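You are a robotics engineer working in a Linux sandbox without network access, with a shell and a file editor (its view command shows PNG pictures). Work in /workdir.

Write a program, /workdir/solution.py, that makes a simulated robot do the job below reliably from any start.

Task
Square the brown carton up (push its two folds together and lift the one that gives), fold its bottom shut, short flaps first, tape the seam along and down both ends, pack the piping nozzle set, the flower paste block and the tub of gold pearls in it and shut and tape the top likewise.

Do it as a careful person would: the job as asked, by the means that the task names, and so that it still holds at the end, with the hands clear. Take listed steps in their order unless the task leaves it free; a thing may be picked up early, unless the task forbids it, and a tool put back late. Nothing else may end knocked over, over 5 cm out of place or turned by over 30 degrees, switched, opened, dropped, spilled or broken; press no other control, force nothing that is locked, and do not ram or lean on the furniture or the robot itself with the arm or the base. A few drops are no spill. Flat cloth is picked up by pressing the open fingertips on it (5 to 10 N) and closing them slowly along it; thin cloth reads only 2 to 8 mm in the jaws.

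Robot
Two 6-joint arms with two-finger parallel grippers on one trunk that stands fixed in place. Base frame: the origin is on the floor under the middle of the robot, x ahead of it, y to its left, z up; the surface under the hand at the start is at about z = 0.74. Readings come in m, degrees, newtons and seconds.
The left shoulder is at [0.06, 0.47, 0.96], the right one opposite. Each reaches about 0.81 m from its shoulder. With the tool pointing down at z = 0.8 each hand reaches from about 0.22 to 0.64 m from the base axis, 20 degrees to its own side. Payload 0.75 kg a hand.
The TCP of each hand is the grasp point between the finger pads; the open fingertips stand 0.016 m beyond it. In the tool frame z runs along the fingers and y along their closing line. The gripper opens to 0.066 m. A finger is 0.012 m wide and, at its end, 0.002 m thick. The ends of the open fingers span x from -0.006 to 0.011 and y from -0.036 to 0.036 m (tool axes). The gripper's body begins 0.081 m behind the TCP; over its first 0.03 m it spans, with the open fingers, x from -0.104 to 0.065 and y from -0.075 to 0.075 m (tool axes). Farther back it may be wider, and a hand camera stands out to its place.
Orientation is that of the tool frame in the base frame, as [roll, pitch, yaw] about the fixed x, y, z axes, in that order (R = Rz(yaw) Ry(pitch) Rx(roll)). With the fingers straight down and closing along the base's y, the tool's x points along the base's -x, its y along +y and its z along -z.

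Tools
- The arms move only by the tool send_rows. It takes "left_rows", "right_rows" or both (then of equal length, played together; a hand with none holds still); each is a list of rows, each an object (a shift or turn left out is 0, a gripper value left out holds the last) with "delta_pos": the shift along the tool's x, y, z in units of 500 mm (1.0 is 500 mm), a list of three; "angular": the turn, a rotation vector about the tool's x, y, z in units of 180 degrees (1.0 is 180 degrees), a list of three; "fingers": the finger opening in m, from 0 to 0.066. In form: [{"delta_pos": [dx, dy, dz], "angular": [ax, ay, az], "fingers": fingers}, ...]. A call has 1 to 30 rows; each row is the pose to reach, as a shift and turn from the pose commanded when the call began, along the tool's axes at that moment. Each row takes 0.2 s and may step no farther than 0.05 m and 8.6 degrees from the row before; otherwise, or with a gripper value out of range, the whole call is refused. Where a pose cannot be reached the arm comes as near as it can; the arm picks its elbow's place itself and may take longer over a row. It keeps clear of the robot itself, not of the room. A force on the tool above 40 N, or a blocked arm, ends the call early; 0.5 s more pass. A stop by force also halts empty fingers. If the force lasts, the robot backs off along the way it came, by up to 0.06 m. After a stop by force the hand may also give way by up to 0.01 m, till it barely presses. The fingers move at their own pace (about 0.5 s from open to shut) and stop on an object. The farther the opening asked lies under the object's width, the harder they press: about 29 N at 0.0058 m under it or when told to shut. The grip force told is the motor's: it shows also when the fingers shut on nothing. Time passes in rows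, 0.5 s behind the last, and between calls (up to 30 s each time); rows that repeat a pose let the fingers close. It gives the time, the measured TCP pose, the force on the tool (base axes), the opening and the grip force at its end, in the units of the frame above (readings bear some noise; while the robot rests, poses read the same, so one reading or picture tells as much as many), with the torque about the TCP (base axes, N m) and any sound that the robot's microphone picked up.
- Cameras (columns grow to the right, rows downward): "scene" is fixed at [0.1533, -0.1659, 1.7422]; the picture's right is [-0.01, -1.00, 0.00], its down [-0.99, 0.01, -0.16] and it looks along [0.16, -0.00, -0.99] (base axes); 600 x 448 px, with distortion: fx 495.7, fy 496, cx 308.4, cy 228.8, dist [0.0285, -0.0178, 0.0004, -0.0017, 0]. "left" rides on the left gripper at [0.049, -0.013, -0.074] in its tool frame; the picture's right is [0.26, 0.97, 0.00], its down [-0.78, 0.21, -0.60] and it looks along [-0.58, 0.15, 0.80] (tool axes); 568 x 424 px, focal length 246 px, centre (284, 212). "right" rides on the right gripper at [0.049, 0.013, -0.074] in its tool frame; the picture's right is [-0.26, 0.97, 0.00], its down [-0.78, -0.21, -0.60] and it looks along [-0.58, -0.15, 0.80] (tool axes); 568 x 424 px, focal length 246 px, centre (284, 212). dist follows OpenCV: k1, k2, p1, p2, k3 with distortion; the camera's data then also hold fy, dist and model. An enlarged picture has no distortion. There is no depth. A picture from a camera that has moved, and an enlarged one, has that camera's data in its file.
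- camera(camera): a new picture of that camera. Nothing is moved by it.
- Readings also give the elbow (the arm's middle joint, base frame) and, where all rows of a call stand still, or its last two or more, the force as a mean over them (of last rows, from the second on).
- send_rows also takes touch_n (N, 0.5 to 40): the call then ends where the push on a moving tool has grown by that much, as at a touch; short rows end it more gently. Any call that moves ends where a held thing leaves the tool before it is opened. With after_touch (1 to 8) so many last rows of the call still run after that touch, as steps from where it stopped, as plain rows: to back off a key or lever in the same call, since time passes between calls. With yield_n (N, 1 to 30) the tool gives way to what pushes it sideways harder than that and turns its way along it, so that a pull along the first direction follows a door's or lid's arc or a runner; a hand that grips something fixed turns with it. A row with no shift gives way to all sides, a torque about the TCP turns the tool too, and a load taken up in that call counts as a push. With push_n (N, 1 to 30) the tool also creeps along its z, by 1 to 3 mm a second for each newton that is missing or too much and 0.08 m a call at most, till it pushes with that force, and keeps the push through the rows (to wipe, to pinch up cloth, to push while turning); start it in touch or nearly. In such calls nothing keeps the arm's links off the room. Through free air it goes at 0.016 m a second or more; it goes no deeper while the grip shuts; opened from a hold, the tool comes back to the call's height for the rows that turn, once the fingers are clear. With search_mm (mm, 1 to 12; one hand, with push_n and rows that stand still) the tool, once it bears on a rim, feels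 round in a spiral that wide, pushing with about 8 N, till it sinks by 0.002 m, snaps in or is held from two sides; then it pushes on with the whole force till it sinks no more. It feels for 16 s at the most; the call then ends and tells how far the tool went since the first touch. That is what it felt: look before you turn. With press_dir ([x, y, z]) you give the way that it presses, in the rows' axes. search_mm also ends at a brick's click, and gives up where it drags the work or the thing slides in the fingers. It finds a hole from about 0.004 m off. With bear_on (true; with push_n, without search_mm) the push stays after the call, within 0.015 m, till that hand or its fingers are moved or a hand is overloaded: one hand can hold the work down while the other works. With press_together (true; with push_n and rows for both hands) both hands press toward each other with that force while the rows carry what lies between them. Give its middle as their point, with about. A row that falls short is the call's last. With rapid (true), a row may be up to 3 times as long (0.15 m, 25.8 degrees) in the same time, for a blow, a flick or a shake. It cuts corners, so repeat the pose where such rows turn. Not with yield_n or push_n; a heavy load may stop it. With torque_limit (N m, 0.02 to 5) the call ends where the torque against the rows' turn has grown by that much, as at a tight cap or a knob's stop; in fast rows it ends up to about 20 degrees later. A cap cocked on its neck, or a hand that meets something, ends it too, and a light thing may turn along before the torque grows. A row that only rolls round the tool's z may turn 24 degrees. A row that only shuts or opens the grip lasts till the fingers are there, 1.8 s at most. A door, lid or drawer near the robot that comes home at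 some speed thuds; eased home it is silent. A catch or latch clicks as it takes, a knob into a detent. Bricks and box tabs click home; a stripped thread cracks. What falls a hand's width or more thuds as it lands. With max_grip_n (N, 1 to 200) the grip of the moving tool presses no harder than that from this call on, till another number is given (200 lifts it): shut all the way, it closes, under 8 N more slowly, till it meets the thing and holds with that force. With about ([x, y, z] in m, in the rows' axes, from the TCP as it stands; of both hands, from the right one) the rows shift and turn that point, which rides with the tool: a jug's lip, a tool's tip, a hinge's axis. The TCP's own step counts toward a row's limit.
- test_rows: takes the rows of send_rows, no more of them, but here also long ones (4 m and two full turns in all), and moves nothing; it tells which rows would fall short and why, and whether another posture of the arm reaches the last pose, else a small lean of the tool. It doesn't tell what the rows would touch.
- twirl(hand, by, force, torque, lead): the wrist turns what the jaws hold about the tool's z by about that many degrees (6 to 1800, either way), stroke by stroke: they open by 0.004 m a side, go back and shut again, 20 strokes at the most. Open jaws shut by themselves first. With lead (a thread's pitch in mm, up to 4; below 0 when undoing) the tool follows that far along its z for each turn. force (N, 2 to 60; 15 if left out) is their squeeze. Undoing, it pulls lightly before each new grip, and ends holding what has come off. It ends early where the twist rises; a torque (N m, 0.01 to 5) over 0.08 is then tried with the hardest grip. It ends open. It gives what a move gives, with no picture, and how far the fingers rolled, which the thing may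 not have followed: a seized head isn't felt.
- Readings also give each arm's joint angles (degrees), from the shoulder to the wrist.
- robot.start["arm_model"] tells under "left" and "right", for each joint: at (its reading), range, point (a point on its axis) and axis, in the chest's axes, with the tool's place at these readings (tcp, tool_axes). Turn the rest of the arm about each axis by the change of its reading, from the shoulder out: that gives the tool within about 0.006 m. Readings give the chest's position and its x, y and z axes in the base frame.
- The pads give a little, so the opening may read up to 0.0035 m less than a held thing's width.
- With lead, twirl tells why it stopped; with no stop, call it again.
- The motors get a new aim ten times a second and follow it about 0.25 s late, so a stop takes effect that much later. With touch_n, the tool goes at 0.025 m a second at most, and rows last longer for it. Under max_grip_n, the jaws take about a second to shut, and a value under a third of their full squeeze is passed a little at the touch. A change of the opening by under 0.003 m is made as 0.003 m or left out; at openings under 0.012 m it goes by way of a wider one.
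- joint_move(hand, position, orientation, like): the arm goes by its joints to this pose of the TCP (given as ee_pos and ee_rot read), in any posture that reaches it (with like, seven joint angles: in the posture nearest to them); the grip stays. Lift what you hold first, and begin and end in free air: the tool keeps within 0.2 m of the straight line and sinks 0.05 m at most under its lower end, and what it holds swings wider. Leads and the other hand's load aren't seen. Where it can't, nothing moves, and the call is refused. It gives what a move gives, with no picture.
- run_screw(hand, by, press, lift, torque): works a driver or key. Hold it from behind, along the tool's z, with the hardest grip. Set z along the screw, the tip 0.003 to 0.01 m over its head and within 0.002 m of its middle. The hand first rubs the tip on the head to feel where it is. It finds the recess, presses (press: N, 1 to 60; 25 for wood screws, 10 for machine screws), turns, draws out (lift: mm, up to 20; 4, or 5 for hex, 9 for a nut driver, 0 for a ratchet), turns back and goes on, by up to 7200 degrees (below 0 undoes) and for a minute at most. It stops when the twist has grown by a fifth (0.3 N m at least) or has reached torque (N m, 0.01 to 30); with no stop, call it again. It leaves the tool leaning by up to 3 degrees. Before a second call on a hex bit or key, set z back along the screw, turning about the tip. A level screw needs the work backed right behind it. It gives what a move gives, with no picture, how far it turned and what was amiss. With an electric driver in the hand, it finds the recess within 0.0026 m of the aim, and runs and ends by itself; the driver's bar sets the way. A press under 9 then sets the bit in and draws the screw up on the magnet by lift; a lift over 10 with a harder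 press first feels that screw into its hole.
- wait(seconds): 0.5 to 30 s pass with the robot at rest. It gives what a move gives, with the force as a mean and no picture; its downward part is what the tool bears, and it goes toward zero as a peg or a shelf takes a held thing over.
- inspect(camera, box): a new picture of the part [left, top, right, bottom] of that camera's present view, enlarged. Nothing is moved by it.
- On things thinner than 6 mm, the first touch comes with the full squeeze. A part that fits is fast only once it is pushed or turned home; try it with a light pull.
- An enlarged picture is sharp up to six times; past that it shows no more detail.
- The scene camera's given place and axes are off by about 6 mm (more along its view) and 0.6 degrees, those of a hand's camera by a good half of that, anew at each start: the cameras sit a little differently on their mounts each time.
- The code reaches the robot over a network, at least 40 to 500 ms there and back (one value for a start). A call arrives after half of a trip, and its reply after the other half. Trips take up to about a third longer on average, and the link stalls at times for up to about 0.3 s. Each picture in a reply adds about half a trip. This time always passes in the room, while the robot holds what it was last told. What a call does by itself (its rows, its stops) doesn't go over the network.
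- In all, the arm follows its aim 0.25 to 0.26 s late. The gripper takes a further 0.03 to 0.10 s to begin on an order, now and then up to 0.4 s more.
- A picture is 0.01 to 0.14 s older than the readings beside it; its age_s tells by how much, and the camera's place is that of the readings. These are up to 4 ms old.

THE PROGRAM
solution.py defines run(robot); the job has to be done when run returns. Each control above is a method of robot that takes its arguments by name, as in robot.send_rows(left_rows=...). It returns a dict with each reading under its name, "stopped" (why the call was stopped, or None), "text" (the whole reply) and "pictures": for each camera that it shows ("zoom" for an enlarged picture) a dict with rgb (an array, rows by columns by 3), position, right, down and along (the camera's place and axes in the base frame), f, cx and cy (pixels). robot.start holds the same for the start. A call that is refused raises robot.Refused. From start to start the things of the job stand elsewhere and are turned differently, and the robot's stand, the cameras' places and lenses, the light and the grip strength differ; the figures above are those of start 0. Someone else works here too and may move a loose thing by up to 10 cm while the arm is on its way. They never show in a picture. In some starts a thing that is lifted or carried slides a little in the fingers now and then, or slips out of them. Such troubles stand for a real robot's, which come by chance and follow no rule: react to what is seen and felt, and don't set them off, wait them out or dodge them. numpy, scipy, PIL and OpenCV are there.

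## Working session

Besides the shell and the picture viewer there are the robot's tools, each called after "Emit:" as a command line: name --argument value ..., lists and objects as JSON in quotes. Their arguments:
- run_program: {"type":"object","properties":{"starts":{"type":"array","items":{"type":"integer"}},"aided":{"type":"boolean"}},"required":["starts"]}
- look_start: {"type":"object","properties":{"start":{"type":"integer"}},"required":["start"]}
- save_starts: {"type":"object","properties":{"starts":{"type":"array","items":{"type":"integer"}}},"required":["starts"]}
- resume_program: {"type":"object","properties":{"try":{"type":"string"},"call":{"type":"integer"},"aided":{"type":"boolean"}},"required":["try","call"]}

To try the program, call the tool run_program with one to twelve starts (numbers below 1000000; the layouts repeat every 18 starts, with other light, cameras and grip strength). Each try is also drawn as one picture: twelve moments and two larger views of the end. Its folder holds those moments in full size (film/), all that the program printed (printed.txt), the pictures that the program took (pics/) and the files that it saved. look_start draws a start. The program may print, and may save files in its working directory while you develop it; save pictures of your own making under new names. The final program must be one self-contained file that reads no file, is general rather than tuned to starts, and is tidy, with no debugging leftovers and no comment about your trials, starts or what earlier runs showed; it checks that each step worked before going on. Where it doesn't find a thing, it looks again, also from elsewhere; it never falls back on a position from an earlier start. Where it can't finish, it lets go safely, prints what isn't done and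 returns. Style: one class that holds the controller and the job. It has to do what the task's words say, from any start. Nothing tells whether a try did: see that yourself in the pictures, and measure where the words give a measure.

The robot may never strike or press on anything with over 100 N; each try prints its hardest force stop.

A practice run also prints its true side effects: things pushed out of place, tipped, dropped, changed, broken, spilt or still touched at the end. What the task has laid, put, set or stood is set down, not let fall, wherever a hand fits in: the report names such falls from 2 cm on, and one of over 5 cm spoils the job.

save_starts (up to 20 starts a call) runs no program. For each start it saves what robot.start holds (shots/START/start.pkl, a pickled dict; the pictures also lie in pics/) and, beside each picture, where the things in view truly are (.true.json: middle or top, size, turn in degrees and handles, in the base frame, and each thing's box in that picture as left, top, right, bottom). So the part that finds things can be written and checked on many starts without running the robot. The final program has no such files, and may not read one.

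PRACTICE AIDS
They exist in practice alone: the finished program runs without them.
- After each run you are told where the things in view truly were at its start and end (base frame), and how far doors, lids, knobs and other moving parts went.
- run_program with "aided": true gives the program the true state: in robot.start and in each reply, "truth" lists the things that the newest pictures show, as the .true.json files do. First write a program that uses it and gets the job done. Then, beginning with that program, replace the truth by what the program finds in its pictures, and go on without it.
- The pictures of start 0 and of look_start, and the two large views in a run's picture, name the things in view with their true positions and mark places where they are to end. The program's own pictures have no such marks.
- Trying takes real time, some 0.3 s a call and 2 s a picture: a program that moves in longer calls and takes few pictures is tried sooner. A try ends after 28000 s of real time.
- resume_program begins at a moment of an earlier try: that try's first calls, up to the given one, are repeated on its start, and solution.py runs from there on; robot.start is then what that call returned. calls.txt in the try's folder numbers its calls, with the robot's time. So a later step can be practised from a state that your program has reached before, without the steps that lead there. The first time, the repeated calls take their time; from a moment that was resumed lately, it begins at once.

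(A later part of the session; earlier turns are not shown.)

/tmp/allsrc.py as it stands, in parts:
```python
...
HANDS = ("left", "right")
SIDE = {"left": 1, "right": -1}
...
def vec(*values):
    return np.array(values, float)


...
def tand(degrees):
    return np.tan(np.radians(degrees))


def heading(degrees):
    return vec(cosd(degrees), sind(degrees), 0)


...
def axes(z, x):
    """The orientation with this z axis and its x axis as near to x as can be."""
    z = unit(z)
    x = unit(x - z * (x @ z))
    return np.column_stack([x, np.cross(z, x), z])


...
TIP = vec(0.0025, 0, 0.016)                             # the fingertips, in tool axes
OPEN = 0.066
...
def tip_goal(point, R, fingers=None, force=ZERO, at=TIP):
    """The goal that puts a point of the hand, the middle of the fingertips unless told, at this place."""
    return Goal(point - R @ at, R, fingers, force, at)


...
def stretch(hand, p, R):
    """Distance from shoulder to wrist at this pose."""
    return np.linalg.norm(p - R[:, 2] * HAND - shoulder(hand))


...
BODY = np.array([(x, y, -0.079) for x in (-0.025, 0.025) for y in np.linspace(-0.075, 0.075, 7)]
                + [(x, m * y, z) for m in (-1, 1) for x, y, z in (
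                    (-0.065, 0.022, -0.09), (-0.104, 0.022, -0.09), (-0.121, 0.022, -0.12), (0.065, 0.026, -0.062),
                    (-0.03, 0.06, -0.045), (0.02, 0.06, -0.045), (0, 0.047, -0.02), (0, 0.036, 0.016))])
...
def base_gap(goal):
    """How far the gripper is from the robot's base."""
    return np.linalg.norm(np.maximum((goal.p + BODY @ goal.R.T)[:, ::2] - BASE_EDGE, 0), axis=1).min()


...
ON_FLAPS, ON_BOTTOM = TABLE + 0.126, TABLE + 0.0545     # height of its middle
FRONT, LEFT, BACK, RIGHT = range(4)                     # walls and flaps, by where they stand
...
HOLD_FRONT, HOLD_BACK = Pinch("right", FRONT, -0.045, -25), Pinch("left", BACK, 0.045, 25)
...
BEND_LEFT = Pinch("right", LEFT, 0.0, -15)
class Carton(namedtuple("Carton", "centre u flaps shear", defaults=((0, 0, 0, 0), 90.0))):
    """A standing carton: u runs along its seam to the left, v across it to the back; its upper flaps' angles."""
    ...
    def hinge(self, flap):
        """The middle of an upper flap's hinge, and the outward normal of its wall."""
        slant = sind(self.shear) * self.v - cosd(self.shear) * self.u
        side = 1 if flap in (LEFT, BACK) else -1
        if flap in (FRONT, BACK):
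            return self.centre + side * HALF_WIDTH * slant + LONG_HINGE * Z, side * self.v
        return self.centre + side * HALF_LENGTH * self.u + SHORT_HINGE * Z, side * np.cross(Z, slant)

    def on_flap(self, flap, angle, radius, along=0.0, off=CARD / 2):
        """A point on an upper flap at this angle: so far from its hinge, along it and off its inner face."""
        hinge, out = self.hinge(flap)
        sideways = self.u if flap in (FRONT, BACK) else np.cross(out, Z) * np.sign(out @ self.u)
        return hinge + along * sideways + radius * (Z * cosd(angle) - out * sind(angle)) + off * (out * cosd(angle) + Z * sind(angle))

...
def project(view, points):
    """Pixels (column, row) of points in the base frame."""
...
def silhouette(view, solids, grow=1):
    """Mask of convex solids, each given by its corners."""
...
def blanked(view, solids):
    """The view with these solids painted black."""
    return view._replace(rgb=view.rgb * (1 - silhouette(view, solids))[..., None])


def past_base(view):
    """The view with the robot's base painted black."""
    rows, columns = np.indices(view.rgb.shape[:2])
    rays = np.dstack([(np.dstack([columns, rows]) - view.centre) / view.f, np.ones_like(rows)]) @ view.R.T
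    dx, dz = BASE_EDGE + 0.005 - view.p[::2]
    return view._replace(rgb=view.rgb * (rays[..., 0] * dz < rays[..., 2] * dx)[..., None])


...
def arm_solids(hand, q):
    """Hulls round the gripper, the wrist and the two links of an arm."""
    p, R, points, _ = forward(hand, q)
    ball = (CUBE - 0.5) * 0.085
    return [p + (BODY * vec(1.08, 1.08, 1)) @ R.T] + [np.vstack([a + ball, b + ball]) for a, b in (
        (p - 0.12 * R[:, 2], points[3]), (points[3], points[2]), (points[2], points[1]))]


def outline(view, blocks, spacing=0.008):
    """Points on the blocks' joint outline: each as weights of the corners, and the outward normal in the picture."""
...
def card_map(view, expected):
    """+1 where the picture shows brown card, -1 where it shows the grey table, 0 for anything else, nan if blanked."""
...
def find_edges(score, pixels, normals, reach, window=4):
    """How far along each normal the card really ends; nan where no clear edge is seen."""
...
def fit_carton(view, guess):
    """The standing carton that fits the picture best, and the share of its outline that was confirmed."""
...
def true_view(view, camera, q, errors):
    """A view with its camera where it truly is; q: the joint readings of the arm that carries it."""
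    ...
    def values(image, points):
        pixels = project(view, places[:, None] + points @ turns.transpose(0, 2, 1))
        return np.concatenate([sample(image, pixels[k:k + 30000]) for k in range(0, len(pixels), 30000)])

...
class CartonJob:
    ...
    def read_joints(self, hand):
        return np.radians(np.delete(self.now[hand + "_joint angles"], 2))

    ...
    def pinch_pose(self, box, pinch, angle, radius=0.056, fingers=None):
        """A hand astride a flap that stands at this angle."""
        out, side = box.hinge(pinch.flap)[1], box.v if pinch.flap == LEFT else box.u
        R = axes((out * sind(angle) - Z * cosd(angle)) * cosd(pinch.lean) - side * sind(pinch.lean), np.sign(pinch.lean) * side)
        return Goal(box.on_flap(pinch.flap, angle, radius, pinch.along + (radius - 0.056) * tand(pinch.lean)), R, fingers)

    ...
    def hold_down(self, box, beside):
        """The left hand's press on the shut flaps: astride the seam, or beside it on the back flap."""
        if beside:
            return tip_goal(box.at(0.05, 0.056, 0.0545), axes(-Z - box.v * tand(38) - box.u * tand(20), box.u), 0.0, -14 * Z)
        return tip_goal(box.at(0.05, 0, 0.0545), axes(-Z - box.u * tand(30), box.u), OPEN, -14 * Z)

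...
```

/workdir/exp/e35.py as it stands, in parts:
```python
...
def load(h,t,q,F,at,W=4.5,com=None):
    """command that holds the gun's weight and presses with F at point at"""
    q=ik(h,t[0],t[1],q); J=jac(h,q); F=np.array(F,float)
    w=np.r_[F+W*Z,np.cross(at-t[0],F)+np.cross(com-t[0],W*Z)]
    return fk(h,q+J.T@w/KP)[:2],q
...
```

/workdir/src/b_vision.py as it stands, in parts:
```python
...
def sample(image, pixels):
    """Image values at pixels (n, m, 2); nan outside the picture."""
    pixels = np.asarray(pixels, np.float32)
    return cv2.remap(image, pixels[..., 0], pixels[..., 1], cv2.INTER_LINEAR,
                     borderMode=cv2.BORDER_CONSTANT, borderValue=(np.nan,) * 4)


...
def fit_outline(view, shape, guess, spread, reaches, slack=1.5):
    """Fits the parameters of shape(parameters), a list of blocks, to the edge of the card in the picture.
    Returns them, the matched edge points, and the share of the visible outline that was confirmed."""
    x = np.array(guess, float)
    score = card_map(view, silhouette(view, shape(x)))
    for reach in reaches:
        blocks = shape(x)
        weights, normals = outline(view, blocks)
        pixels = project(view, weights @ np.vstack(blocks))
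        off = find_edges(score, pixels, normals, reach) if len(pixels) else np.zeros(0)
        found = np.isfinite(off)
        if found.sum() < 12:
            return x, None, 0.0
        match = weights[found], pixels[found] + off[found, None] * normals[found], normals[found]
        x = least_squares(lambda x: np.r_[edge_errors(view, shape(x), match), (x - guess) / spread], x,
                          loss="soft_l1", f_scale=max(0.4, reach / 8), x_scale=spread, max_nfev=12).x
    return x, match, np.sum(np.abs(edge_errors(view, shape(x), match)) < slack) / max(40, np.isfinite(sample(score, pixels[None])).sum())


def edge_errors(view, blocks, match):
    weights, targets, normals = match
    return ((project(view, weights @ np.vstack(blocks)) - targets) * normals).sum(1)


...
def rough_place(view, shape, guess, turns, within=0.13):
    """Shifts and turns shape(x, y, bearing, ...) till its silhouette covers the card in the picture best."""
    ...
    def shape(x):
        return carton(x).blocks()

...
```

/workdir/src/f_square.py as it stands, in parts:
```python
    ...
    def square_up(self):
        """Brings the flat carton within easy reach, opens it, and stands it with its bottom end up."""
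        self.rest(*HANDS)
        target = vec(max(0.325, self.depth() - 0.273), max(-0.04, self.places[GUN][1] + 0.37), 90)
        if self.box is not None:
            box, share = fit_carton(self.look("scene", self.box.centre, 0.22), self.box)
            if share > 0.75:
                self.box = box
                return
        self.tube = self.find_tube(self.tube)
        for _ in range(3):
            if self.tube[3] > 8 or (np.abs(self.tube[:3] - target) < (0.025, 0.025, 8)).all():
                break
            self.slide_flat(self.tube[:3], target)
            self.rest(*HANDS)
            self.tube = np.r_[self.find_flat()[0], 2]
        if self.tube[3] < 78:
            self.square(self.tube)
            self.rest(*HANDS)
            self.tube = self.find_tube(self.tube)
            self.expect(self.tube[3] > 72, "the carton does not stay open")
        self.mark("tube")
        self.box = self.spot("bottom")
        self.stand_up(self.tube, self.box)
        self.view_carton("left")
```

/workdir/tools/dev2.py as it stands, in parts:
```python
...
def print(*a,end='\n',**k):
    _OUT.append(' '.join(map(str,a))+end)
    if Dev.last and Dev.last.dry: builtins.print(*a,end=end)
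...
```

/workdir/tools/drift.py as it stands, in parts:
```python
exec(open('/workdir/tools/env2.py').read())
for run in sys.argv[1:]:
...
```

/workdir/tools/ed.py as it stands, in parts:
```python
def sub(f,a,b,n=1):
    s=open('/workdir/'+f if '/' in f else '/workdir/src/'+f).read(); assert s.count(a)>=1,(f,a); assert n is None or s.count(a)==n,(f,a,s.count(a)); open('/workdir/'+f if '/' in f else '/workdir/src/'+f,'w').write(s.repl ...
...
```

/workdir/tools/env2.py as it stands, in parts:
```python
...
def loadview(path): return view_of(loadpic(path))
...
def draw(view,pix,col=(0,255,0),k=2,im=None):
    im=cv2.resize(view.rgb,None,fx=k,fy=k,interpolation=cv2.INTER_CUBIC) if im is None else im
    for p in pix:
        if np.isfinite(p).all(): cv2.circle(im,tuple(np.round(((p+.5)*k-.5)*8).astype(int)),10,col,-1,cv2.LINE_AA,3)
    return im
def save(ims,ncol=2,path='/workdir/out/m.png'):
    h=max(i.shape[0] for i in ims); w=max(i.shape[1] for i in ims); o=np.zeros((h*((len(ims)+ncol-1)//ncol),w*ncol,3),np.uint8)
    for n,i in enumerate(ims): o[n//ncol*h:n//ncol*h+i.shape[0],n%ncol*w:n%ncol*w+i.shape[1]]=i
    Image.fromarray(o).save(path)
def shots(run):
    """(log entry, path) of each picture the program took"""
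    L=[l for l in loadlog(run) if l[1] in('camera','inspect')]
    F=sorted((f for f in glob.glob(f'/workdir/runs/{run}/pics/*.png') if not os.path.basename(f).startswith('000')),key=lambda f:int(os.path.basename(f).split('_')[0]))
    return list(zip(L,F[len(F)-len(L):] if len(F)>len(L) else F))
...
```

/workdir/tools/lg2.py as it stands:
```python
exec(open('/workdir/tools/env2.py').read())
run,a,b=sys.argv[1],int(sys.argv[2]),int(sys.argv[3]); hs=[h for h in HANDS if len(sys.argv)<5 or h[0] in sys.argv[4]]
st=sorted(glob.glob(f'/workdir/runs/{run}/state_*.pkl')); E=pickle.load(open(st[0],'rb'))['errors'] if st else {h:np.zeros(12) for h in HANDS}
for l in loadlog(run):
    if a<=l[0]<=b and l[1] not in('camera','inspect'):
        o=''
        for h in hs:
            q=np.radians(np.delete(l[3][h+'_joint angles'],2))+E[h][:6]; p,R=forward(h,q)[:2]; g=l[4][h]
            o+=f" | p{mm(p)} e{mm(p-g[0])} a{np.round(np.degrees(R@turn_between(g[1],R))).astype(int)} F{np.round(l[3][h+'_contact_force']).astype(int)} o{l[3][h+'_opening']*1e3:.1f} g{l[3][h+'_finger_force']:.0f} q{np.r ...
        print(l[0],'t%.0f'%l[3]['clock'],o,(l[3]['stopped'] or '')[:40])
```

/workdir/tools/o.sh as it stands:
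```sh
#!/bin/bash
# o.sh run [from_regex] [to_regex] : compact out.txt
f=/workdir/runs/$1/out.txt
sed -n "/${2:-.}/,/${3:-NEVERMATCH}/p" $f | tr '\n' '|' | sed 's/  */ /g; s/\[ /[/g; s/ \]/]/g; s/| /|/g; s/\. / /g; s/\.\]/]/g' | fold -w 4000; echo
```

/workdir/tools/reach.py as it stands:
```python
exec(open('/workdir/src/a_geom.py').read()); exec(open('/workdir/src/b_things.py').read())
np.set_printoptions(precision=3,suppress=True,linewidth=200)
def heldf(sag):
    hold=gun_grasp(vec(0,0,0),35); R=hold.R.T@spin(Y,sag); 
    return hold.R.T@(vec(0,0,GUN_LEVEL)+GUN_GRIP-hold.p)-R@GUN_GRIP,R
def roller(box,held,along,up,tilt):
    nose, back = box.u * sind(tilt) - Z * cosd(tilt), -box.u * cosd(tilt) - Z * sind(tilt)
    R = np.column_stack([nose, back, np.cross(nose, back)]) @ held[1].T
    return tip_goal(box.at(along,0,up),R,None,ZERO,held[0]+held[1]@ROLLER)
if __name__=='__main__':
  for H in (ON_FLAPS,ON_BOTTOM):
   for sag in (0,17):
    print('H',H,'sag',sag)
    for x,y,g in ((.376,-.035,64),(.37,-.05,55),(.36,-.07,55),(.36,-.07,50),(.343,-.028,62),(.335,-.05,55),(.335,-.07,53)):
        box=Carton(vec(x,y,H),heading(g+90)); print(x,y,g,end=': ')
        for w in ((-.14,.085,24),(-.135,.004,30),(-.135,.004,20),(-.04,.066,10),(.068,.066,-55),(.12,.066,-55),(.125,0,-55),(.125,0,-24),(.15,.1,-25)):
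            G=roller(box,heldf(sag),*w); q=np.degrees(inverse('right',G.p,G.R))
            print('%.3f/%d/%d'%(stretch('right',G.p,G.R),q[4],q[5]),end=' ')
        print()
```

View /workdir/runs/058_start7/film/07_503s.png

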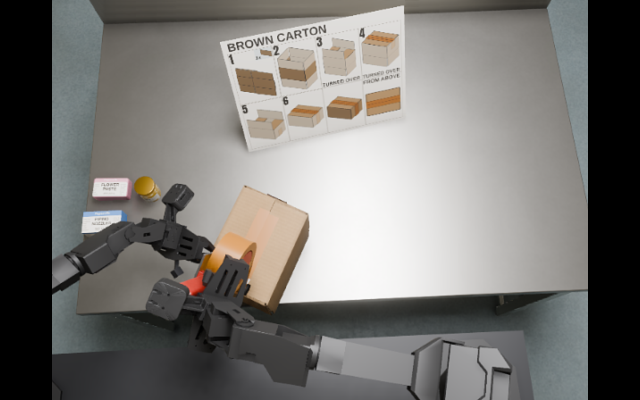

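```bash
cd /workdir && cat > tools/spotopt.py <<'E'
exec(open('/workdir/tools/env2.py').read())
exec(open('/workdir/tools/reach.py').read().split("np.set_printoptions")[1].split("\n",1)[1].split("if __name__")[0])
J=CartonJob.__new__(CartonJob)
def poke(box,flap,angle,off):
    hand="left" if flap==LEFT else "right"; s,out=-SIDE[hand],box.hinge(flap)[1]
    radius, along, tilt, lean = (np.interp(angle, (30, 75, 115, 150), column) for column in ((0.06, 0.058, 0.048, 0.043), (0.048, 0.04, 0.025, 0.025), (18, 20, 10, -3), (32, 18, 14, 14)))
    return tip_goal(box.on_flap(flap, angle, radius, s * along, off), axes(-Z - out * tand(tilt) + s * box.v * tand(lean), -s * box.v), 0.0)
def pusher(box,flap,R,radius,along,angle): return tip_goal(box.on_flap(flap, angle, radius, along, .004), R, OPEN, at=TIP + 0.0335 * Y * np.sign(R[:, 1] @ box.v))
def poses(x,y,g,H,t1=30,t2=-55):
    def B(dx,dy,dg): return Carton(vec(x+dx*1e-3,y+dy*1e-3,H),heading(g+dg+90))
    P={}
    if H==ON_FLAPS:
        b=B(0,0,1); P['bend']=[('right',J.pinch_pose(b,BEND_LEFT,a,r)) for a,r in((0,.135),(0,.056),(55,.056))]
        b1,b2,b3=B(0,7,5),B(-4,11,5),B(6,16,10)
    else: b1,b2,b3=B(0,0,0),B(-8,7,2),B(-3,3,7)
    P['hF']=[('right',J.pinch_pose(b1,HOLD_FRONT,0,r)) for r in(.135,.056)]
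    P['pL']=[('left',poke(b1,LEFT,a,.004)) for a in(0,30,75,115,150)]
    P['hB']=[('left',J.pinch_pose(b2,HOLD_BACK,0,r)) for r in(.135,.056)]
    P['pR']=[('right',poke(b2,RIGHT,a,.004)) for a in(0,30,75,115,150)]
    P['fF']=[('right',pusher(b2,FRONT,axes(-Z + b2.v * tand(17) + b2.u * tand(12), b2.u),.06,al,a)) for a,al in((0,.03),(45,.02),(90,-.02))]
    P['fB']=[('left',pusher(b3,BACK,axes(-Z - b3.u * tand(30), b3.u),.047,.05,a)) for a in(0,45,90)]+[('left',J.hold_down(b3,k)) for k in(0,1)]
    P['t1']=[('right',roller(b3,heldf(s),*w)) for s in (3,18) for w in((-.125,.004,t1),(-.125,.06,t1))]
    P['t2']=[('right',roller(b3,heldf(s),*w)) for s in (3,18) for w in((.125,.066,t2),(.125,0,t2),(.125,0,-30))]
    return P
def rep(x,y,g,H,**k):
    P=poses(x,y,g,H,**k)
    return max(stretch(h,G.p,G.R) for v in P.values() for h,G in v),' '.join('%s %d'%(k,1e3*max(stretch(h,G.p,G.R) for h,G in v)) for k,v in P.items())+' gap %d'%(1e3*min(base_gap(G) for v in P.values() for h,G in v))+' xmax %d'%(1e3*max((G.p+BODY@G.R.T)[:,0].max() for v in P.values() for h,G in v))
if __name__=='__main__':
  for H,cur in ((ON_FLAPS,((.325,-.078,44),(.337,-.058,48),(.355,-.058,48),(.37,-.058,48))),(ON_BOTTOM,((.32,-.11,35),(.335,-.092,40),(.35,-.075,44),(.37,-.075,44)))):
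    for x,y,g in cur:
        print('cur',x,y,g,rep(x,y,g,H)[1])
        b=min(((rep(x,yy,gg,H),yy,gg) for yy in np.arange(-.14,-.04,.01) for gg in range(34,58,2)),key=lambda r:r[0][0]); print('  best %.2f %d'%b[1:],b[0][1])
E
python3 tools/spotopt.py
```

```text
cur 0.325 -0.078 44 bend 520 hF 493 pL 544 hB 495 pR 487 fF 399 fB 491 t1 543 t2 588 gap 49 xmax 632
  best -0.09 48 bend 503 hF 499 pL 555 hB 505 pR 487 fF 393 fB 508 t1 560 t2 554 gap 46 xmax 644
cur 0.337 -0.058 48 bend 532 hF 522 pL 532 hB 485 pR 516 fF 423 fB 483 t1 578 t2 580 gap 57 xmax 656
  best -0.09 46 bend 510 hF 502 pL 560 hB 509 pR 492 fF 398 fB 508 t1 561 t2 563 gap 59 xmax 650
cur 0.355 -0.058 48 bend 537 hF 535 pL 540 hB 492 pR 528 fF 434 fB 489 t1 594 t2 577 gap 74 xmax 674
  best -0.09 44 bend 519 hF 509 pL 567 hB 516 pR 501 fF 408 fB 512 t1 566 t2 571 gap 78 xmax 662
cur 0.37 -0.058 48 bend 542 hF 546 pL 548 hB 499 pR 539 fF 444 fB 495 t1 607 t2 575 gap 89 xmax 689
  best -0.09 44 bend 524 hF 520 pL 574 hB 523 pR 512 fF 418 fB 517 t1 580 t2 569 gap 92 xmax 677
cur 0.32 -0.11 35 hF 398 pL 566 hB 499 pR 413 fF 338 fB 496 t1 430 t2 594 gap 25 xmax 573
  best -0.07 52 hF 463 pL 529 hB 456 pR 474 fF 378 fB 483 t1 527 t2 536 gap 20 xmax 633
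cur 0.335 -0.092 40 hF 430 pL 555 hB 487 pR 445 fF 359 fB 488 t1 472 t2 582 gap 25 xmax 608
  best -0.07 52 hF 474 pL 535 hB 462 pR 485 fF 388 fB 487 t1 540 t2 532 gap 25 xmax 648
cur 0.35 -0.075 44 hF 461 pL 547 hB 477 pR 476 fF 385 fB 483 t1 510 t2 573 gap 25 xmax 637
  best -0.07 50 hF 480 pL 542 hB 470 pR 491 fF 395 fB 488 t1 543 t2 541 gap 25 xmax 657
cur 0.37 -0.075 44 hF 476 pL 556 hB 488 pR 491 fF 398 fB 490 t1 529 t2 570 gap 25 xmax 657
  best -0.07 48 hF 490 pL 552 hB 481 pR 502 fF 406 fB 491 t1 551 t2 550 gap 25 xmax 671
```

```bash
cd /workdir && cat > tools/share.py <<'E'
exec(open('/workdir/tools/env2.py').read())
import importlib
def state(run,name):
    class U(pickle.Unpickler):
        pass
    return pickle.load(open(f'/workdir/runs/{run}/state_{name}.pkl','rb'))
def sview(run,n,E):
    l,f=[s for s in shots(run) if s[0][0]==n][0]; now=l[4]
    v=past_base(true_view(loadview(f),'scene',None,E['scene']))
    return blanked(v,[s for h in HANDS for s in arm_solids(h,np.radians(np.delete(now[h+'_joint angles'],2))+E[h][:6])])
def marks(v,box):
    blocks=box.blocks(); score=card_map(v,silhouette(v,blocks)); w,nm=outline(v,blocks); px=project(v,w@np.vstack(blocks)); off=find_edges(score,px,nm,3)
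    im=draw(v,px[np.isfinite(off)],(0,255,0),1); im=draw(v,px[~np.isfinite(off)],(255,0,0),1,im)
    sc=np.repeat((np.nan_to_num(score)*127+128).astype(np.uint8)[...,None],3,2)
    return im,sc
if __name__=='__main__':
    run='058_start13'; E=state(run,'5')['errors']
    print([s[0][0] for s in shots(run)][-14:])
    ims=[]
    for n in (426,396):
        v=sview(run,n,E); box,sh=fit_carton(v,Carton(vec(.343,-.068,ON_BOTTOM),heading(137),(0,84 if n>400 else 0,0,0))); print(n,sh,box)
        ims+=marks(v,box)
    save(ims)
E
python3 tools/share.py 2>&1 | grep -v Deprec
```

```text
  return pickle.load(open(f'/workdir/runs/{run}/state_{name}.pkl','rb'))
[388, 396, 398, 402, 420, 422, 428, 434, 436, 440, 446, 448, 452, 471]
Traceback (most recent call last):
  File "/workdir/tools/share.py", line 21, in <module>
    v=sview(run,n,E); box,sh=fit_carton(v,Carton(vec(.343,-.068,ON_BOTTOM),heading(137),(0,84 if n>400 else 0,0,0))); print(n,sh,box)
  File "/workdir/tools/share.py", line 8, in sview
    l,f=[s for s in shots(run) if s[0][0]==n][0]; now=l[4]
        ~~~~~~~~~~~~~~~~~~~~~~~~~~~~~~~~~~~~~^^^
IndexError: list index out of range
```

```bash
cd /workdir && sed -i 's/(426,396)/(428,396)/' tools/share.py && python3 -W ignore tools/share.py
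```

```text
[388, 396, 398, 402, 420, 422, 428, 434, 436, 440, 446, 448, 452, 471]
428 0.41818181818181815 Carton(centre=array([ 0.3421, -0.0642,  0.7945]), u=array([-0.7326,  0.6806,  0.    ]), flaps=(np.float64(-2.450402587231072e-22), np.float64(84.0), np.float64(0.496201966669117), np.float64(0.005838225679224555)), shear=np.float64(86.95235453045953))
396 0.4748201438848921 Carton(centre=array([ 0.3471, -0.0722,  0.7945]), u=array([-0.7135,  0.7007,  0.    ]), flaps=(np.float64(2.6898899611488416e-22), np.float64(0.27866384359467056), np.float64(-0.9034640962777979), np.float64(0.4137212584239517)), shear=np.float64(87.31414609277607))
```

View /workdir/out/m.png

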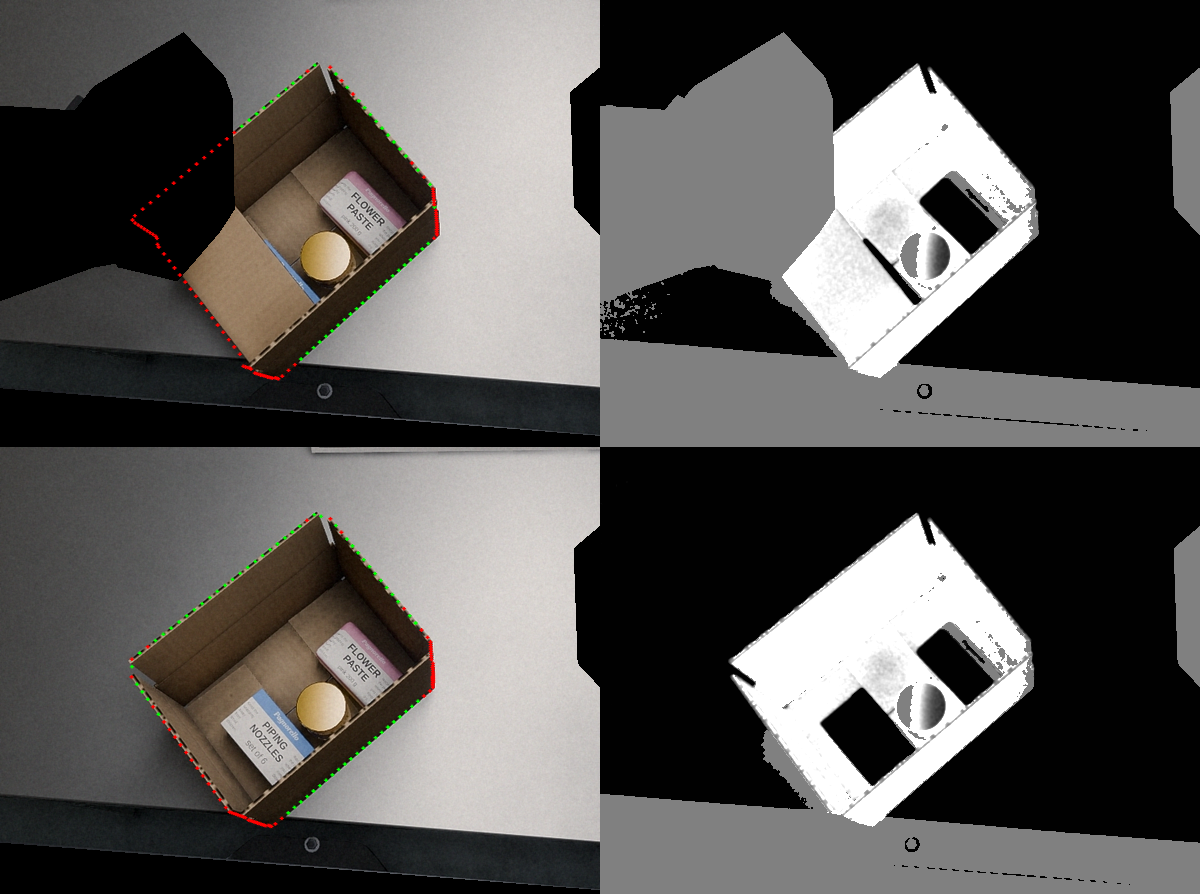

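```bash
cd /workdir && rm -rf /tmp/src_ctx11 && cp -r src /tmp/src_ctx11 && python3 - <<'E'
exec(open('/workdir/tools/ed.py').read())
sub('b_vision.py','''    return x, match, np.sum(np.abs(edge_errors(view, shape(x), match)) < slack) / max(40, np.isfinite(sample(score, pixels[None])).sum())''',
'''    telling = found | (np.abs(sample(score, pixels[:, None] + vec(-5, 5)[:, None] * normals[:, None])) > 0.6).all(1)
    return x, match, np.sum(np.abs(edge_errors(view, shape(x), match)) < slack) / max(40, telling.sum())''')
sub('b_vision.py','and the share of the visible outline that was confirmed.','and the share of the outline that was confirmed, where the picture tells.')
E
cat tools/ed.py; cat > tools/share2.py <<'E'
exec(open('/workdir/tools/share.py').read().split("if __name__")[0])
import re
for run in sys.argv[1:]:
    E=state(run,'1')['errors']; s=re.sub(r' +',' ',open(f'/workdir/runs/{run}/out.txt').read()).replace('[ ','[')
    n3=int(re.search(r'MARK 3 (\d+)',s).group(1)) if 'MARK 3 ' in s else 9999; n4=int(re.search(r'MARK 4 (\d+)',s).group(1)) if 'MARK 4 ' in s else 9999
    print(run)
    for m in re.finditer(r'(\d+) box \[(.*?)\] g(-?\d+) err.*?\] \S+ sh(\d+)/\S+ \[(.*?)\] s(\d\.\d\d)',s):
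        n=int(m.group(1))
        if float(m.group(6))>0.6: continue
        v=sview(run,n,E); c=np.array(list(map(float,m.group(2).split())))/1e3; fl=tuple(map(float,m.group(5).split()))
        g=Carton(vec(*c,ON_BOTTOM if n>=n4-1 else ON_FLAPS),heading(int(m.group(3))+90),fl,float(m.group(4)))
        sh=fit_carton(v,g)[1]
        w1=fit_carton(v,g._replace(flaps=(90,)*4))[1]; w2=fit_carton(v,g._replace(centre=vec(*c,ON_FLAPS+ON_BOTTOM-g.centre[2])))[1]
        print(f'{n}:{m.group(6)}>{sh:.2f}({w1:.2f},{w2:.2f})',end=' ')
    for m in re.finditer(r'(\d+) tube \[(.*?)\] err.*? s(\d\.\d\d)',s):
        n=int(m.group(1)); x=np.array(list(map(float,m.group(2).split())))/[1e3,1e3,1,1]
        if x[3]<15: continue
        v=sview(run,n,E)
        fits=[fit_outline(v, lying_shape, rough_place(v, lying_shape, np.r_[x[:3], shear], range(-24, 25, 6)), vec(0.02, 0.02, 5, 20), (20, 8, 3), 2.5) for shear in (10, 45, 87)]
        print('\n tube',m.group(3),[(round(f[0][3]),round(f[2],2)) for f in fits],'as box %.2f'%fit_carton(v,Carton(vec(.335,-.07,ON_FLAPS),heading(137)))[1])
E
python3 -W ignore tools/share2.py 058_start13 058_start3 058_start7
```

```text
def sub(f,a,b,n=1):
    s=open('/workdir/'+f if '/' in f else '/workdir/src/'+f).read(); assert s.count(a)>=1,(f,a); assert n is None or s.count(a)==n,(f,a,s.count(a)); open('/workdir/'+f if '/' in f else '/workdir/src/'+f,'w').write(s.replace(a,b))
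def between(f,a,b,new):
    p='/workdir/'+f if '/' in f else '/workdir/src/'+f; s=open(p).read(); assert s.count(a)==1,(f,a,s.count(a)); i=s.index(a); j=len(s) if b is None else s.index(b,i); open(p,'w').write(s[:i]+new+s[j:])
058_start13
126:0.56>0.75(0.13,0.07) 128:0.60>0.82(0.23,0.09) 172:0.44>0.65(0.42,0.43) 396:0.47>0.81(0.38,0.28) 402:0.52>0.68(0.47,0.45) 434:0.51>0.79(0.36,0.36) 446:0.51>0.81(0.36,0.39) 452:0.42>0.75(0.33,0.35) 471:0.51>0.81(0.60,0.53) 
 tube 0.78 [(36, np.float64(0.18)), (62, np.float64(0.44)), (92, np.float64(1.0))] as box 0.22
058_start3
132:0.58>0.79(0.38,0.53) 134:0.59>0.76(0.38,0.41) 178:0.52>0.83(0.36,0.58) 196:0.51>0.68(0.72,0.47) 215:0.50>0.64(0.65,0.39) 221:0.52>0.57(0.74,0.49) 359:0.59>0.82(0.46,0.24) 361:0.58>0.82(0.48,0.24) 379:0.60>0.84(0.43,0.28) 409:0.60>0.84(0.44,0.40) 419:0.60>0.85(0.46,0.43) 452:0.45>0.77(0.32,0.18) 471:0.53>0.74(0.67,0.32) 
 tube 0.82 [(37, np.float64(0.17)), (59, np.float64(0.23)), (91, np.float64(0.93))] as box 0.33
058_start7
127:0.60>0.78(0.25,0.72) 129:0.51>0.68(0.29,0.82) 145:0.58>0.88(0.38,0.62) 210:0.59>0.70(0.33,0.67) 216:0.51>0.60(0.72,0.46) 
 tube 0.93 [(39, np.float64(0.19)), (57, np.float64(0.24)), (92, np.float64(0.99))] as box 0.33
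```

```bash
cd /workdir && sed -i 's/if share > 0.75:/if share > 0.55:/' src/f_square.py && tools/o.sh 058_start8 "MARK 5 "; python3 tools/lg2.py 058_start8 394 403 | cut -c1-200; ls runs/058_start8/film
```

```text
MARK 5 392 t762|394 box [332 53] g49 err [3 3 2] 0.1 sh88/92 [-38 1 -12 0] s0.83 BT-14 FB90 FT-14 LB90 RB90|397 conf [0 0 0] 0.81 0.75|carry_open: the flap is not in the jaws|406 box [338 65] g51 err [3 3 2] 0.3 sh88/92 [-39 1 -10 0] s0.81 BT-11 FB90 FT-9 LB90 RB90|409 conf [0 0 0] 0.76 0.75|carry_open: the flap is not in the jaws|418 box [343 74] g52 err [4 3 2] -0.2 sh88/92 [-48 0 -8 0] s0.75 BT-10 FB90 FT-9 LB90 RB90|420 conf [0 0 0] 0.82 0.79|carry_open: the flap is not in the jaws|FAIL Setback('the flap is not in the jaws') ['pinch:1416', 'check_pinch:1399', 'check_grip:975', 'expect:1988', 'expect:972']|
395 t775  | p[340 190 978] e[-2  5  2] a[1 2 2] F[0 0 3] o54.8 g0 q[ 39  -5 116  17  47  -6] | p[ 284 -120  953] e[-2  0  3] a[ 0  5 -3] F[ 5  5 -1] o55.4 g0 q[  44   -2  125   56   35 -139] 
396 t776  | p[343 186 976] e[ 1  1 -1] a[0 0 0] F[1 0 3] o54.8 g0 q[ 39  -4 116  17  45  -9] | p[ 285 -121  950] e[-1 -2  0] a[0 0 0] F[ 5  4 -1] o55.4 g0 q[  44   -2  126   57   33 -146] 
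398 t778  | p[358 149 899] e[ 0  1 -1] a[0 0 0] F[-4  5  1] o54.8 g0 q[ 42   9 116  21  32 -12] | p[289 -61 886] e[-2 -2 -2] a[0 0 0] F[-4 -6  2] o55.4 g0 q[  51   14  120   73   24 -160] 
399 t780  | p[360 148 899] e[2 0 0] a[0 0 0] F[-3  3 -1] o2.4 g28 q[ 42   9 115  21  32 -12] | p[290 -59 886] e[ 0 -1 -3] a[0 0 0] F[-4 -4  1] o0.0 g22 q[  51   14  120   74   24 -161] 
400 t782  | p[360 148 899] e[0 0 0] a[0 0 0] F[-4  4 -1] o65.9 g0 q[ 42   9 115  20  32 -12] | p[290 -59 883] e[ 0  0 -3] a[0 0 0] F[-1 -1  3] o65.9 g0 q[  51   15  120   74   24 -161] 
401 t783  | p[352 165 934] e[0 0 0] a[0 0 0] F[ 4 -5 -1] o65.9 g0 q[ 41   3 116  19  37 -11] | p[286 -87 913] e[-2  0 -1] a[0 0 0] F[ 4  5 -3] o65.9 g0 q[  49    7  123   67   27 -155] 
402 t785  | p[ 353  166 1031] e[1 1 1] a[0 0 0] F[ 0  0 -4] o65.9 g0 q[ 41  -4 104  14  55  -4] | p[ 288  -89 1031] e[ 0 -1  1] a[0 0 0] F[ 1  1 -4] o65.9 g0 q[  48   -4  112   40   41 -122] 
403 t792  | p[ 275  496 1079] e[ 5 -4 -1] a[ 0  0 -1] F[2 0 1] o65.9 g0 q[ -7 -27 112   0  94  -9] | p[ 230 -616 1117] e[10  4 -3] a[ 0 -1  5] F[ 1  0 -4] o65.9 g0 q[-41 -25 103   1 101  -7] 
00_0s.png
01_36s.png
02_77s.png
03_109s.png
04_159s.png
05_223s.png
06_323s.png
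07_485s.png
08_539s.png
09_610s.png
10_752s.png
11_836s.png/workdir/tools/lg2.py:3: DeprecationWarning: Pickle, copy, and deepcopy support will be removed from itertools in Python 3.14.
  st=sorted(glob.glob(f'/workdir/runs/{run}/state_*.pkl')); E=pickle.load(open(st[0],'rb'))['errors'] if st else {h:np.zeros(12) for h in HANDS}
```

```bash
cd /workdir && for r in 058_start0 058_start3 058_start13 058_start8; do tools/o.sh $r "MARK 4 " "MARK 5 " | grep -oE "[0-9]+ box [^|]*" | sed 's/err.*sh/sh/; s/BB90 //; s/[FLR]B9. *//g' | tr '\n' '|'; echo; done; cat > /tmp/a.py <<'E'
exec(open('/workdir/tools/share.py').read().split("if __name__")[0])
run='058_start8'; E=state(run,'5')['errors']; ims=[]
for b in (-30,-13):
    v=sview(run,394,E); box,sh=fit_carton(v,Carton(vec(.332,.053,ON_BOTTOM),heading(139),(b,0,-13,0))); print(sh,np.round(box.flaps))
    ims+=marks(v,box)[:1]
save(ims)
E
python3 -W ignore /tmp/a.py
```

```text
329 box [329 -3] g89 sh88/92 [1 0 2 1] s0.87 |339 box [330 53] g49 sh88/92 [-28 0 -13 0] s0.78 BT-14 FT-13 |341 box [330 53] g49 sh88/92 [-28 0 -13 0] s0.78 BT-14 FT-13 |357 box [330 53] g49 sh88/92 [-28 0 -13 0] s0.78 BT-14 FT-13 |373 box [330 53] g49 sh88/92 [-27 1 -13 0] s0.77 BT-14 FT-13 |385 box [330 53] g49 sh88/92 [-27 1 -13 0] s0.76 BT-14 FT-13 |
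349 box [328 -5] g88 sh92/88 [1 2 2 1] s0.66 |359 box [332 50] g49 sh91/88 [-30 6 -12 0] s0.59 BT-14 FT-13 |361 box [332 50] g49 sh91/88 [-30 7 -12 0] s0.58 BT-14 FT-13 |379 box [332 50] g49 sh91/88 [-30 10 -12 0] s0.60 BT-14 FT-13 |394 box [332 50] g48 sh91/88 [-30 11 -12 0] s0.61 BT-14 FT-13 |
328 box [349 -6] g88 sh87/92 [1 0 2 1] s0.70 |338 box [333 52] g50 sh87/92 [-30 0 -13 0] s0.69 BT-13 FT-13 |340 box [333 52] g50 sh87/92 [-31 0 -12 0] s0.67 BT-13 FT-13 |355 box [333 52] g50 sh87/92 [-31 0 -12 0] s0.66 BT-13 FT-13 |370 box [333 52] g50 sh87/92 [-31 0 -12 0] s0.68 BT-13 FT-13 |
338 box [338 -4] g85 sh88/92 [1 0 3 2] s0.80 |348 box [332 53] g49 sh88/92 [-30 1 -13 0] s0.82 BT-14 FT-14 |350 box [332 53] g49 sh88/92 [-35 1 -13 0] s0.82 BT-14 FT-14 |364 box [332 53] g49 sh88/92 [-37 1 -13 0] s0.81 BT-14 FT-14 |379 box [332 53] g49 sh88/92 [-38 1 -13 0] s0.81 BT-14 FT-14 |
0.8231292517006803 [-38.   1. -13.   0.]
0.8859060402684564 [-13.   0. -13.   0.]
```

```bash
cd /workdir && for r in 058_start0 058_start3 058_start5 058_start7 058_start8 058_start13; do echo -n "$r: "; tools/o.sh $r | tr -d '\n' | grep -oE "[0-9]+ (seek|hover) [a-z ]{4} [^|]*" | sed 's/seek /s/; s/hover /h/' | tr '\n' '|'; echo; done
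```

```text
058_start0: 26 sleaf [-3 -8 -1] 1.7|28 stape [-5 -8 -1] 2.4|30 spipi [3 -5 -1] 3.2|32 sflow [2 -7 -1] 2.8|37 hflow [3 -9 -1] 2.5|48 hpipi [4 -7 0] 2.9|73 htape [-12 -8 -1] 1.8|223 htape [-10 -10 -1] 1.9|344 hpipi [9 -14 -1] 2.4|359 hflow [12 -13 0] 2.4|361 hflow [8 -16 -1] 2.4|494 htape [-10 -10 -1] 1.9|574 htape [-11 -11 -2] 1.8|654 htape [-10 -10 -1] 1.9|
058_start3: 26 sleaf [-3 3 0] 1.7|28 stape [3 1 0] 2.4|30 spipi [0 2 0] 3.2|32 sflow [0 1 0] 2.9|38 hflow [1 2 -1] 2.5|49 hpipi [1 1 -1] 2.8|72 htape [1 -1 0] 1.8|249 htape [1 0 0] 2.0|363 hpipi [29 3 0] 2.2|365 hpipi [2 0 0] 2.4|367 hpipi [1 0 0] 2.4|381 hflow [1 2 0] 2.2|500 htape [1 1 0] 2.0|580 htape [2 -2 -1] 1.6|582 htape [1 -2 0] 1.7|589 htape [1 -1 0] 1.8|
058_start5: 26 sleaf [-2 -4 -1] 2.0|28 stape [-3 -1 -1] 2.4|30 spipi [-1 -2 0] 3.1|32 sflow [-1 -2 0] 2.9|37 hflow [3 -2 -2] 2.6|48 hpipi [4 1 -1] 2.8|
058_start7: 26 sleaf [0 6 0] 1.8|28 stape [3 4 1] 2.2|30 spipi [-3 3 1] 2.8|32 sflow [-4 4 0] 2.5|38 hflow [-3 12 4] 1.6|50 hpipi [-3 6 0] 2.3|246 htape [1 2 1] 1.3|250 stape [4 4 1] 2.2|342 htape [1 1 0] 1.2|346 stape [3 3 0] 2.2|386 htape [1 2 0] 1.0|390 stape [3 4 0] 2.2|
058_start8: 26 sleaf [2 2 0] 1.8|28 stape [3 2 0] 1.9|30 spipi [4 2 0] 3.3|32 sflow [4 0 0] 2.9|38 hflow [3 -1 1] 2.7|49 hpipi [2 0 0] 2.8|79 htape [6 0 0] 1.9|230 htape [5 -2 -1] 1.9|352 hpipi [1 -2 0] 2.4|366 hflow [2 -2 0] 2.1|
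058_start13: 26 sleaf [2 3 -1] 1.7|28 stape [3 2 0] 2.3|30 spipi [4 4 0] 3.2|32 sflow [3 2 0] 2.9|38 hflow [2 5 -1] 2.4|50 hpipi [3 4 0] 2.8|219 htape [5 -1 0] 1.8|342 hpipi [1 4 1] 2.4|357 hflow [1 3 -1] 2.4|
```

```bash
cd /workdir && for r in 058_start0 058_start3 058_start5 058_start7 058_start8 058_start13; do echo -n "$r: "; grep -aoE "[0-9]+ (seek|hover) tub.*" runs/$r/out.txt | sed 's/seek /s/; s/hover /h/; s/  */ /g' | tr '\n' '|'; echo; done; cat > /tmp/a.py <<'E'
exec(open('/workdir/tools/share.py').read().split("if __name__")[0])
import re
ims=[]
def pic(run,n): return loadview([s for s in shots(run) if s[0][0]==n][0][1]).rgb
print([(s[0][0],s[0][2].get('camera')) for s in shots('058_start5')][-14:])
ims=[pic('058_start5',33),pic('058_start5',34),pic('058_start7',386),pic('058_start7',38)]
save(ims)
E
python3 -W ignore /tmp/a.py
```

```text
058_start0: 34 stub [ 3 -7 0] 2.7|60 htub [ 3 -13 0] 1.6|375 htub [ 7 -17 0] 1.6|387 htub [ 7 -17 0] 2.3|389 htub [ 6 -17 0] 1.7|
058_start3: 34 stub [2 2 0] 2.8|60 htub [1 2 0] 2.1|397 htub [2 2 0] 1.9|
058_start5: 34 stub [ 159 -253 0] 1.4|
058_start7: 34 stub [-3 5 0] 2.7|62 htub [-2 10 0] 1.9|
058_start8: 34 stub [4 1 0] 2.8|61 htub [ 3 -1 0] 0.7|65 stub [4 1 0] 2.8|381 htub [ 1 -2 0] 1.9|
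058_start13: 34 stub [5 3 0] 2.8|62 htub [0 4 0] 2.3|373 htub [3 4 0] 1.4|
[(21, 'right'), (23, 'right'), (25, 'scene'), (26, 'scene'), (27, 'scene'), (28, 'scene'), (29, 'scene'), (30, 'scene'), (31, 'scene'), (32, 'scene'), (33, 'scene'), (34, 'scene'), (37, 'left'), (48, 'left')]
```

View /workdir/out/m.png

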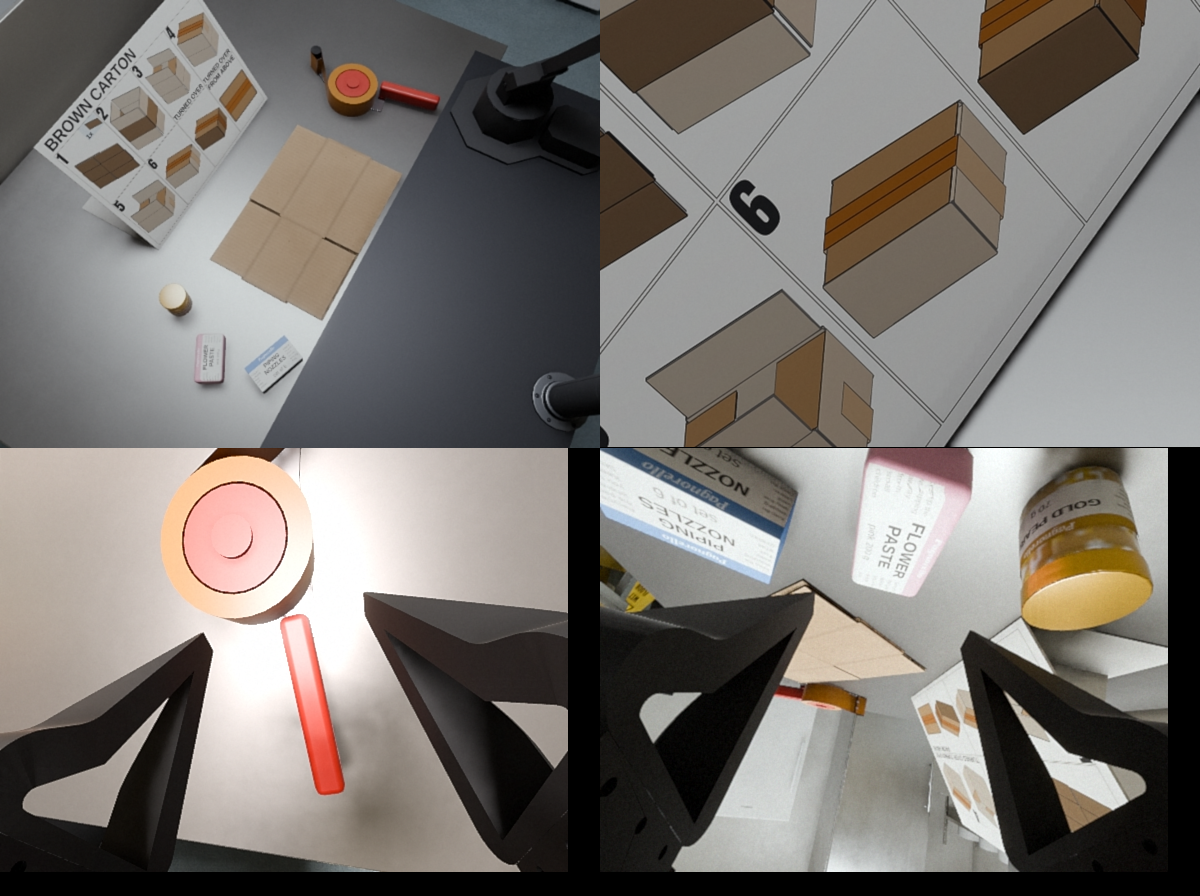

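```bash
cd /workdir && cat > tools/gunpics.py <<'E'
exec(open('/workdir/tools/share.py').read().split("if __name__")[0])
import re
def gunpics(run,keys):
    s=open(f'/workdir/runs/{run}/out.txt').read(); out=[]
    S={x[0][0]:x for x in shots(run)}
    for m in re.finditer(r'(\d+) T(-?\d+)/\S+ \S+ TRUE \[(.*?)\]',s):
        n=int(m.group(1))+1
        if int(m.group(2)) in keys and n in S: out.append((n,int(m.group(2)),S[n],vec(*map(float,m.group(3).split()))))
    return out
if __name__=='__main__':
    ims=[]
    for run in ('058_start0','058_start3','058_start13','058_start8'):
        E=state(run,'1')['errors']
        for n,k,(l,f),t in gunpics(run,(-22,-55,24))[:3]:
            v=sview(run,n,E); c=project(v,vec(.33,0,.95)).astype(int); im=np.pad(loadview(f).rgb,((100,100),(100,100),(0,0)))[c[1]:c[1]+200,c[0]:c[0]+200]
            ims.append(cv2.resize(im,None,fx=1.6,fy=1.6,interpolation=cv2.INTER_CUBIC))
    save([ims[i] for i in (0,3,6,9,1,4,7,10,2,5,8,11)],4)
E
python3 -W ignore tools/gunpics.py
```

```text
(no output)
```

View /workdir/out/m.png

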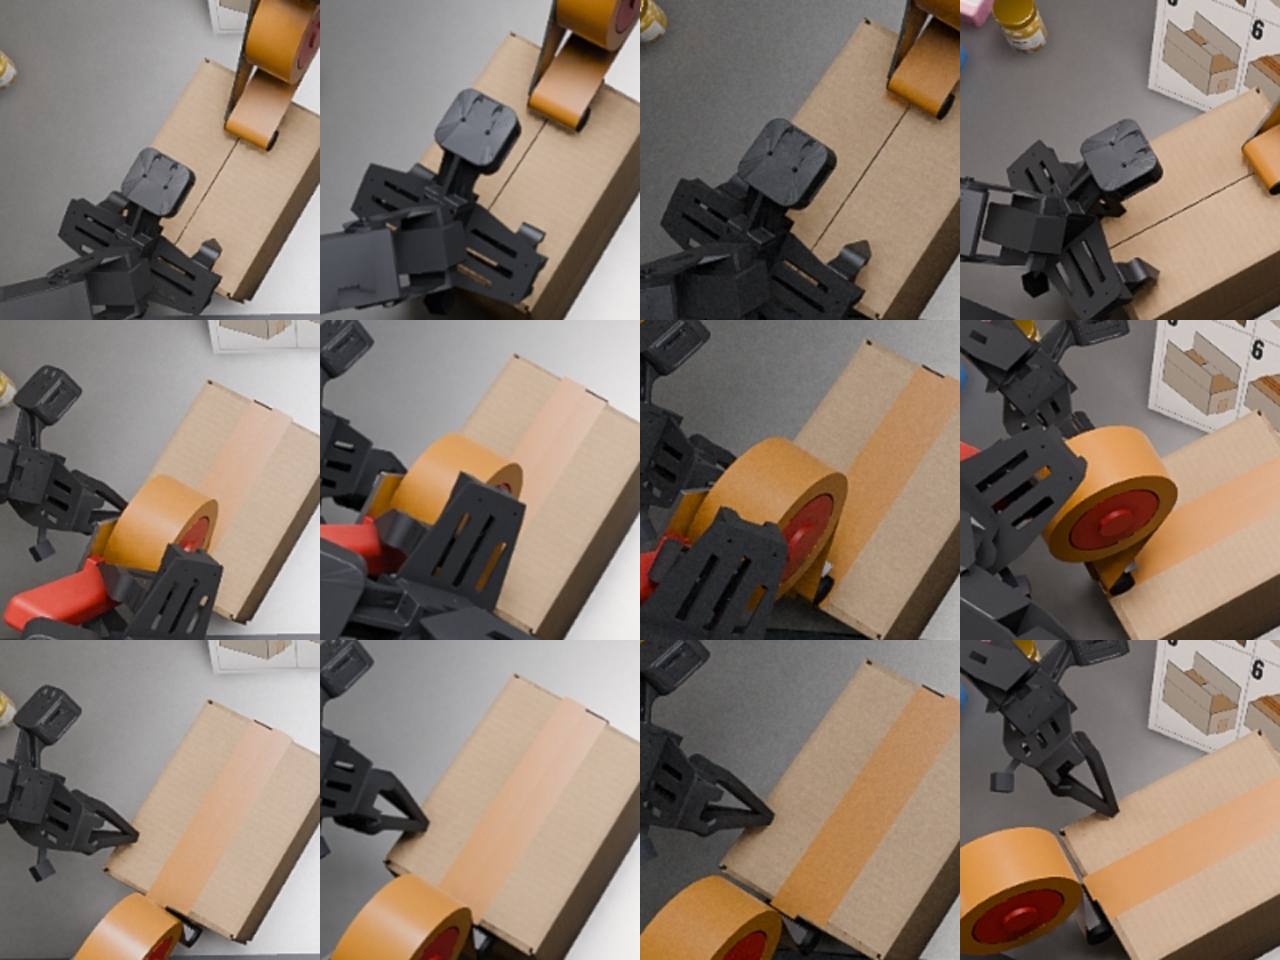

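```bash
cd /workdir && python3 - <<'E'
import pickle,numpy as np,glob
np.set_printoptions(precision=2,suppress=True)
for s in range(18):
    p=pickle.load(open(glob.glob(f'/workdir/shots/{s}/start.pkl')[0],'rb'))['pictures']['scene']; print(s,np.array(p['position']),round(p['f']),end=' | ')
E
```

```text
0 [ 0.15 -0.17  1.74] 496 | 1 [-0.08 -0.2   2.05] 603 | 2 [-0.22  0.67  2.12] 603 | 3 [ 0.06 -0.12  1.67] 568 | 4 [ 0.18 -0.15  1.71] 517 | 5 [0.11 0.25 1.69] 509 | 6 [ 0.1  -0.09  2.04] 603 | 7 [ 0.1  -0.17  2.02] 603 | 8 [ 0.06 -0.29  1.73] 585 | 9 [ 0.2  -0.14  1.75] 538 | 10 [0.11 0.07 1.71] 498 | 11 [ 0.14 -0.24  1.71] 559 | 12 [-0.13  0.1   2.02] 603 | 13 [ 0.17 -0.22  1.69] 595 | 14 [0.17 0.02 1.71] 494 | 15 [0.16 0.11 1.7 ] 549 | 16 [0.06 0.09 2.01] 603 | 17 [ 0.15 -0.32  1.69] 603 | 
```

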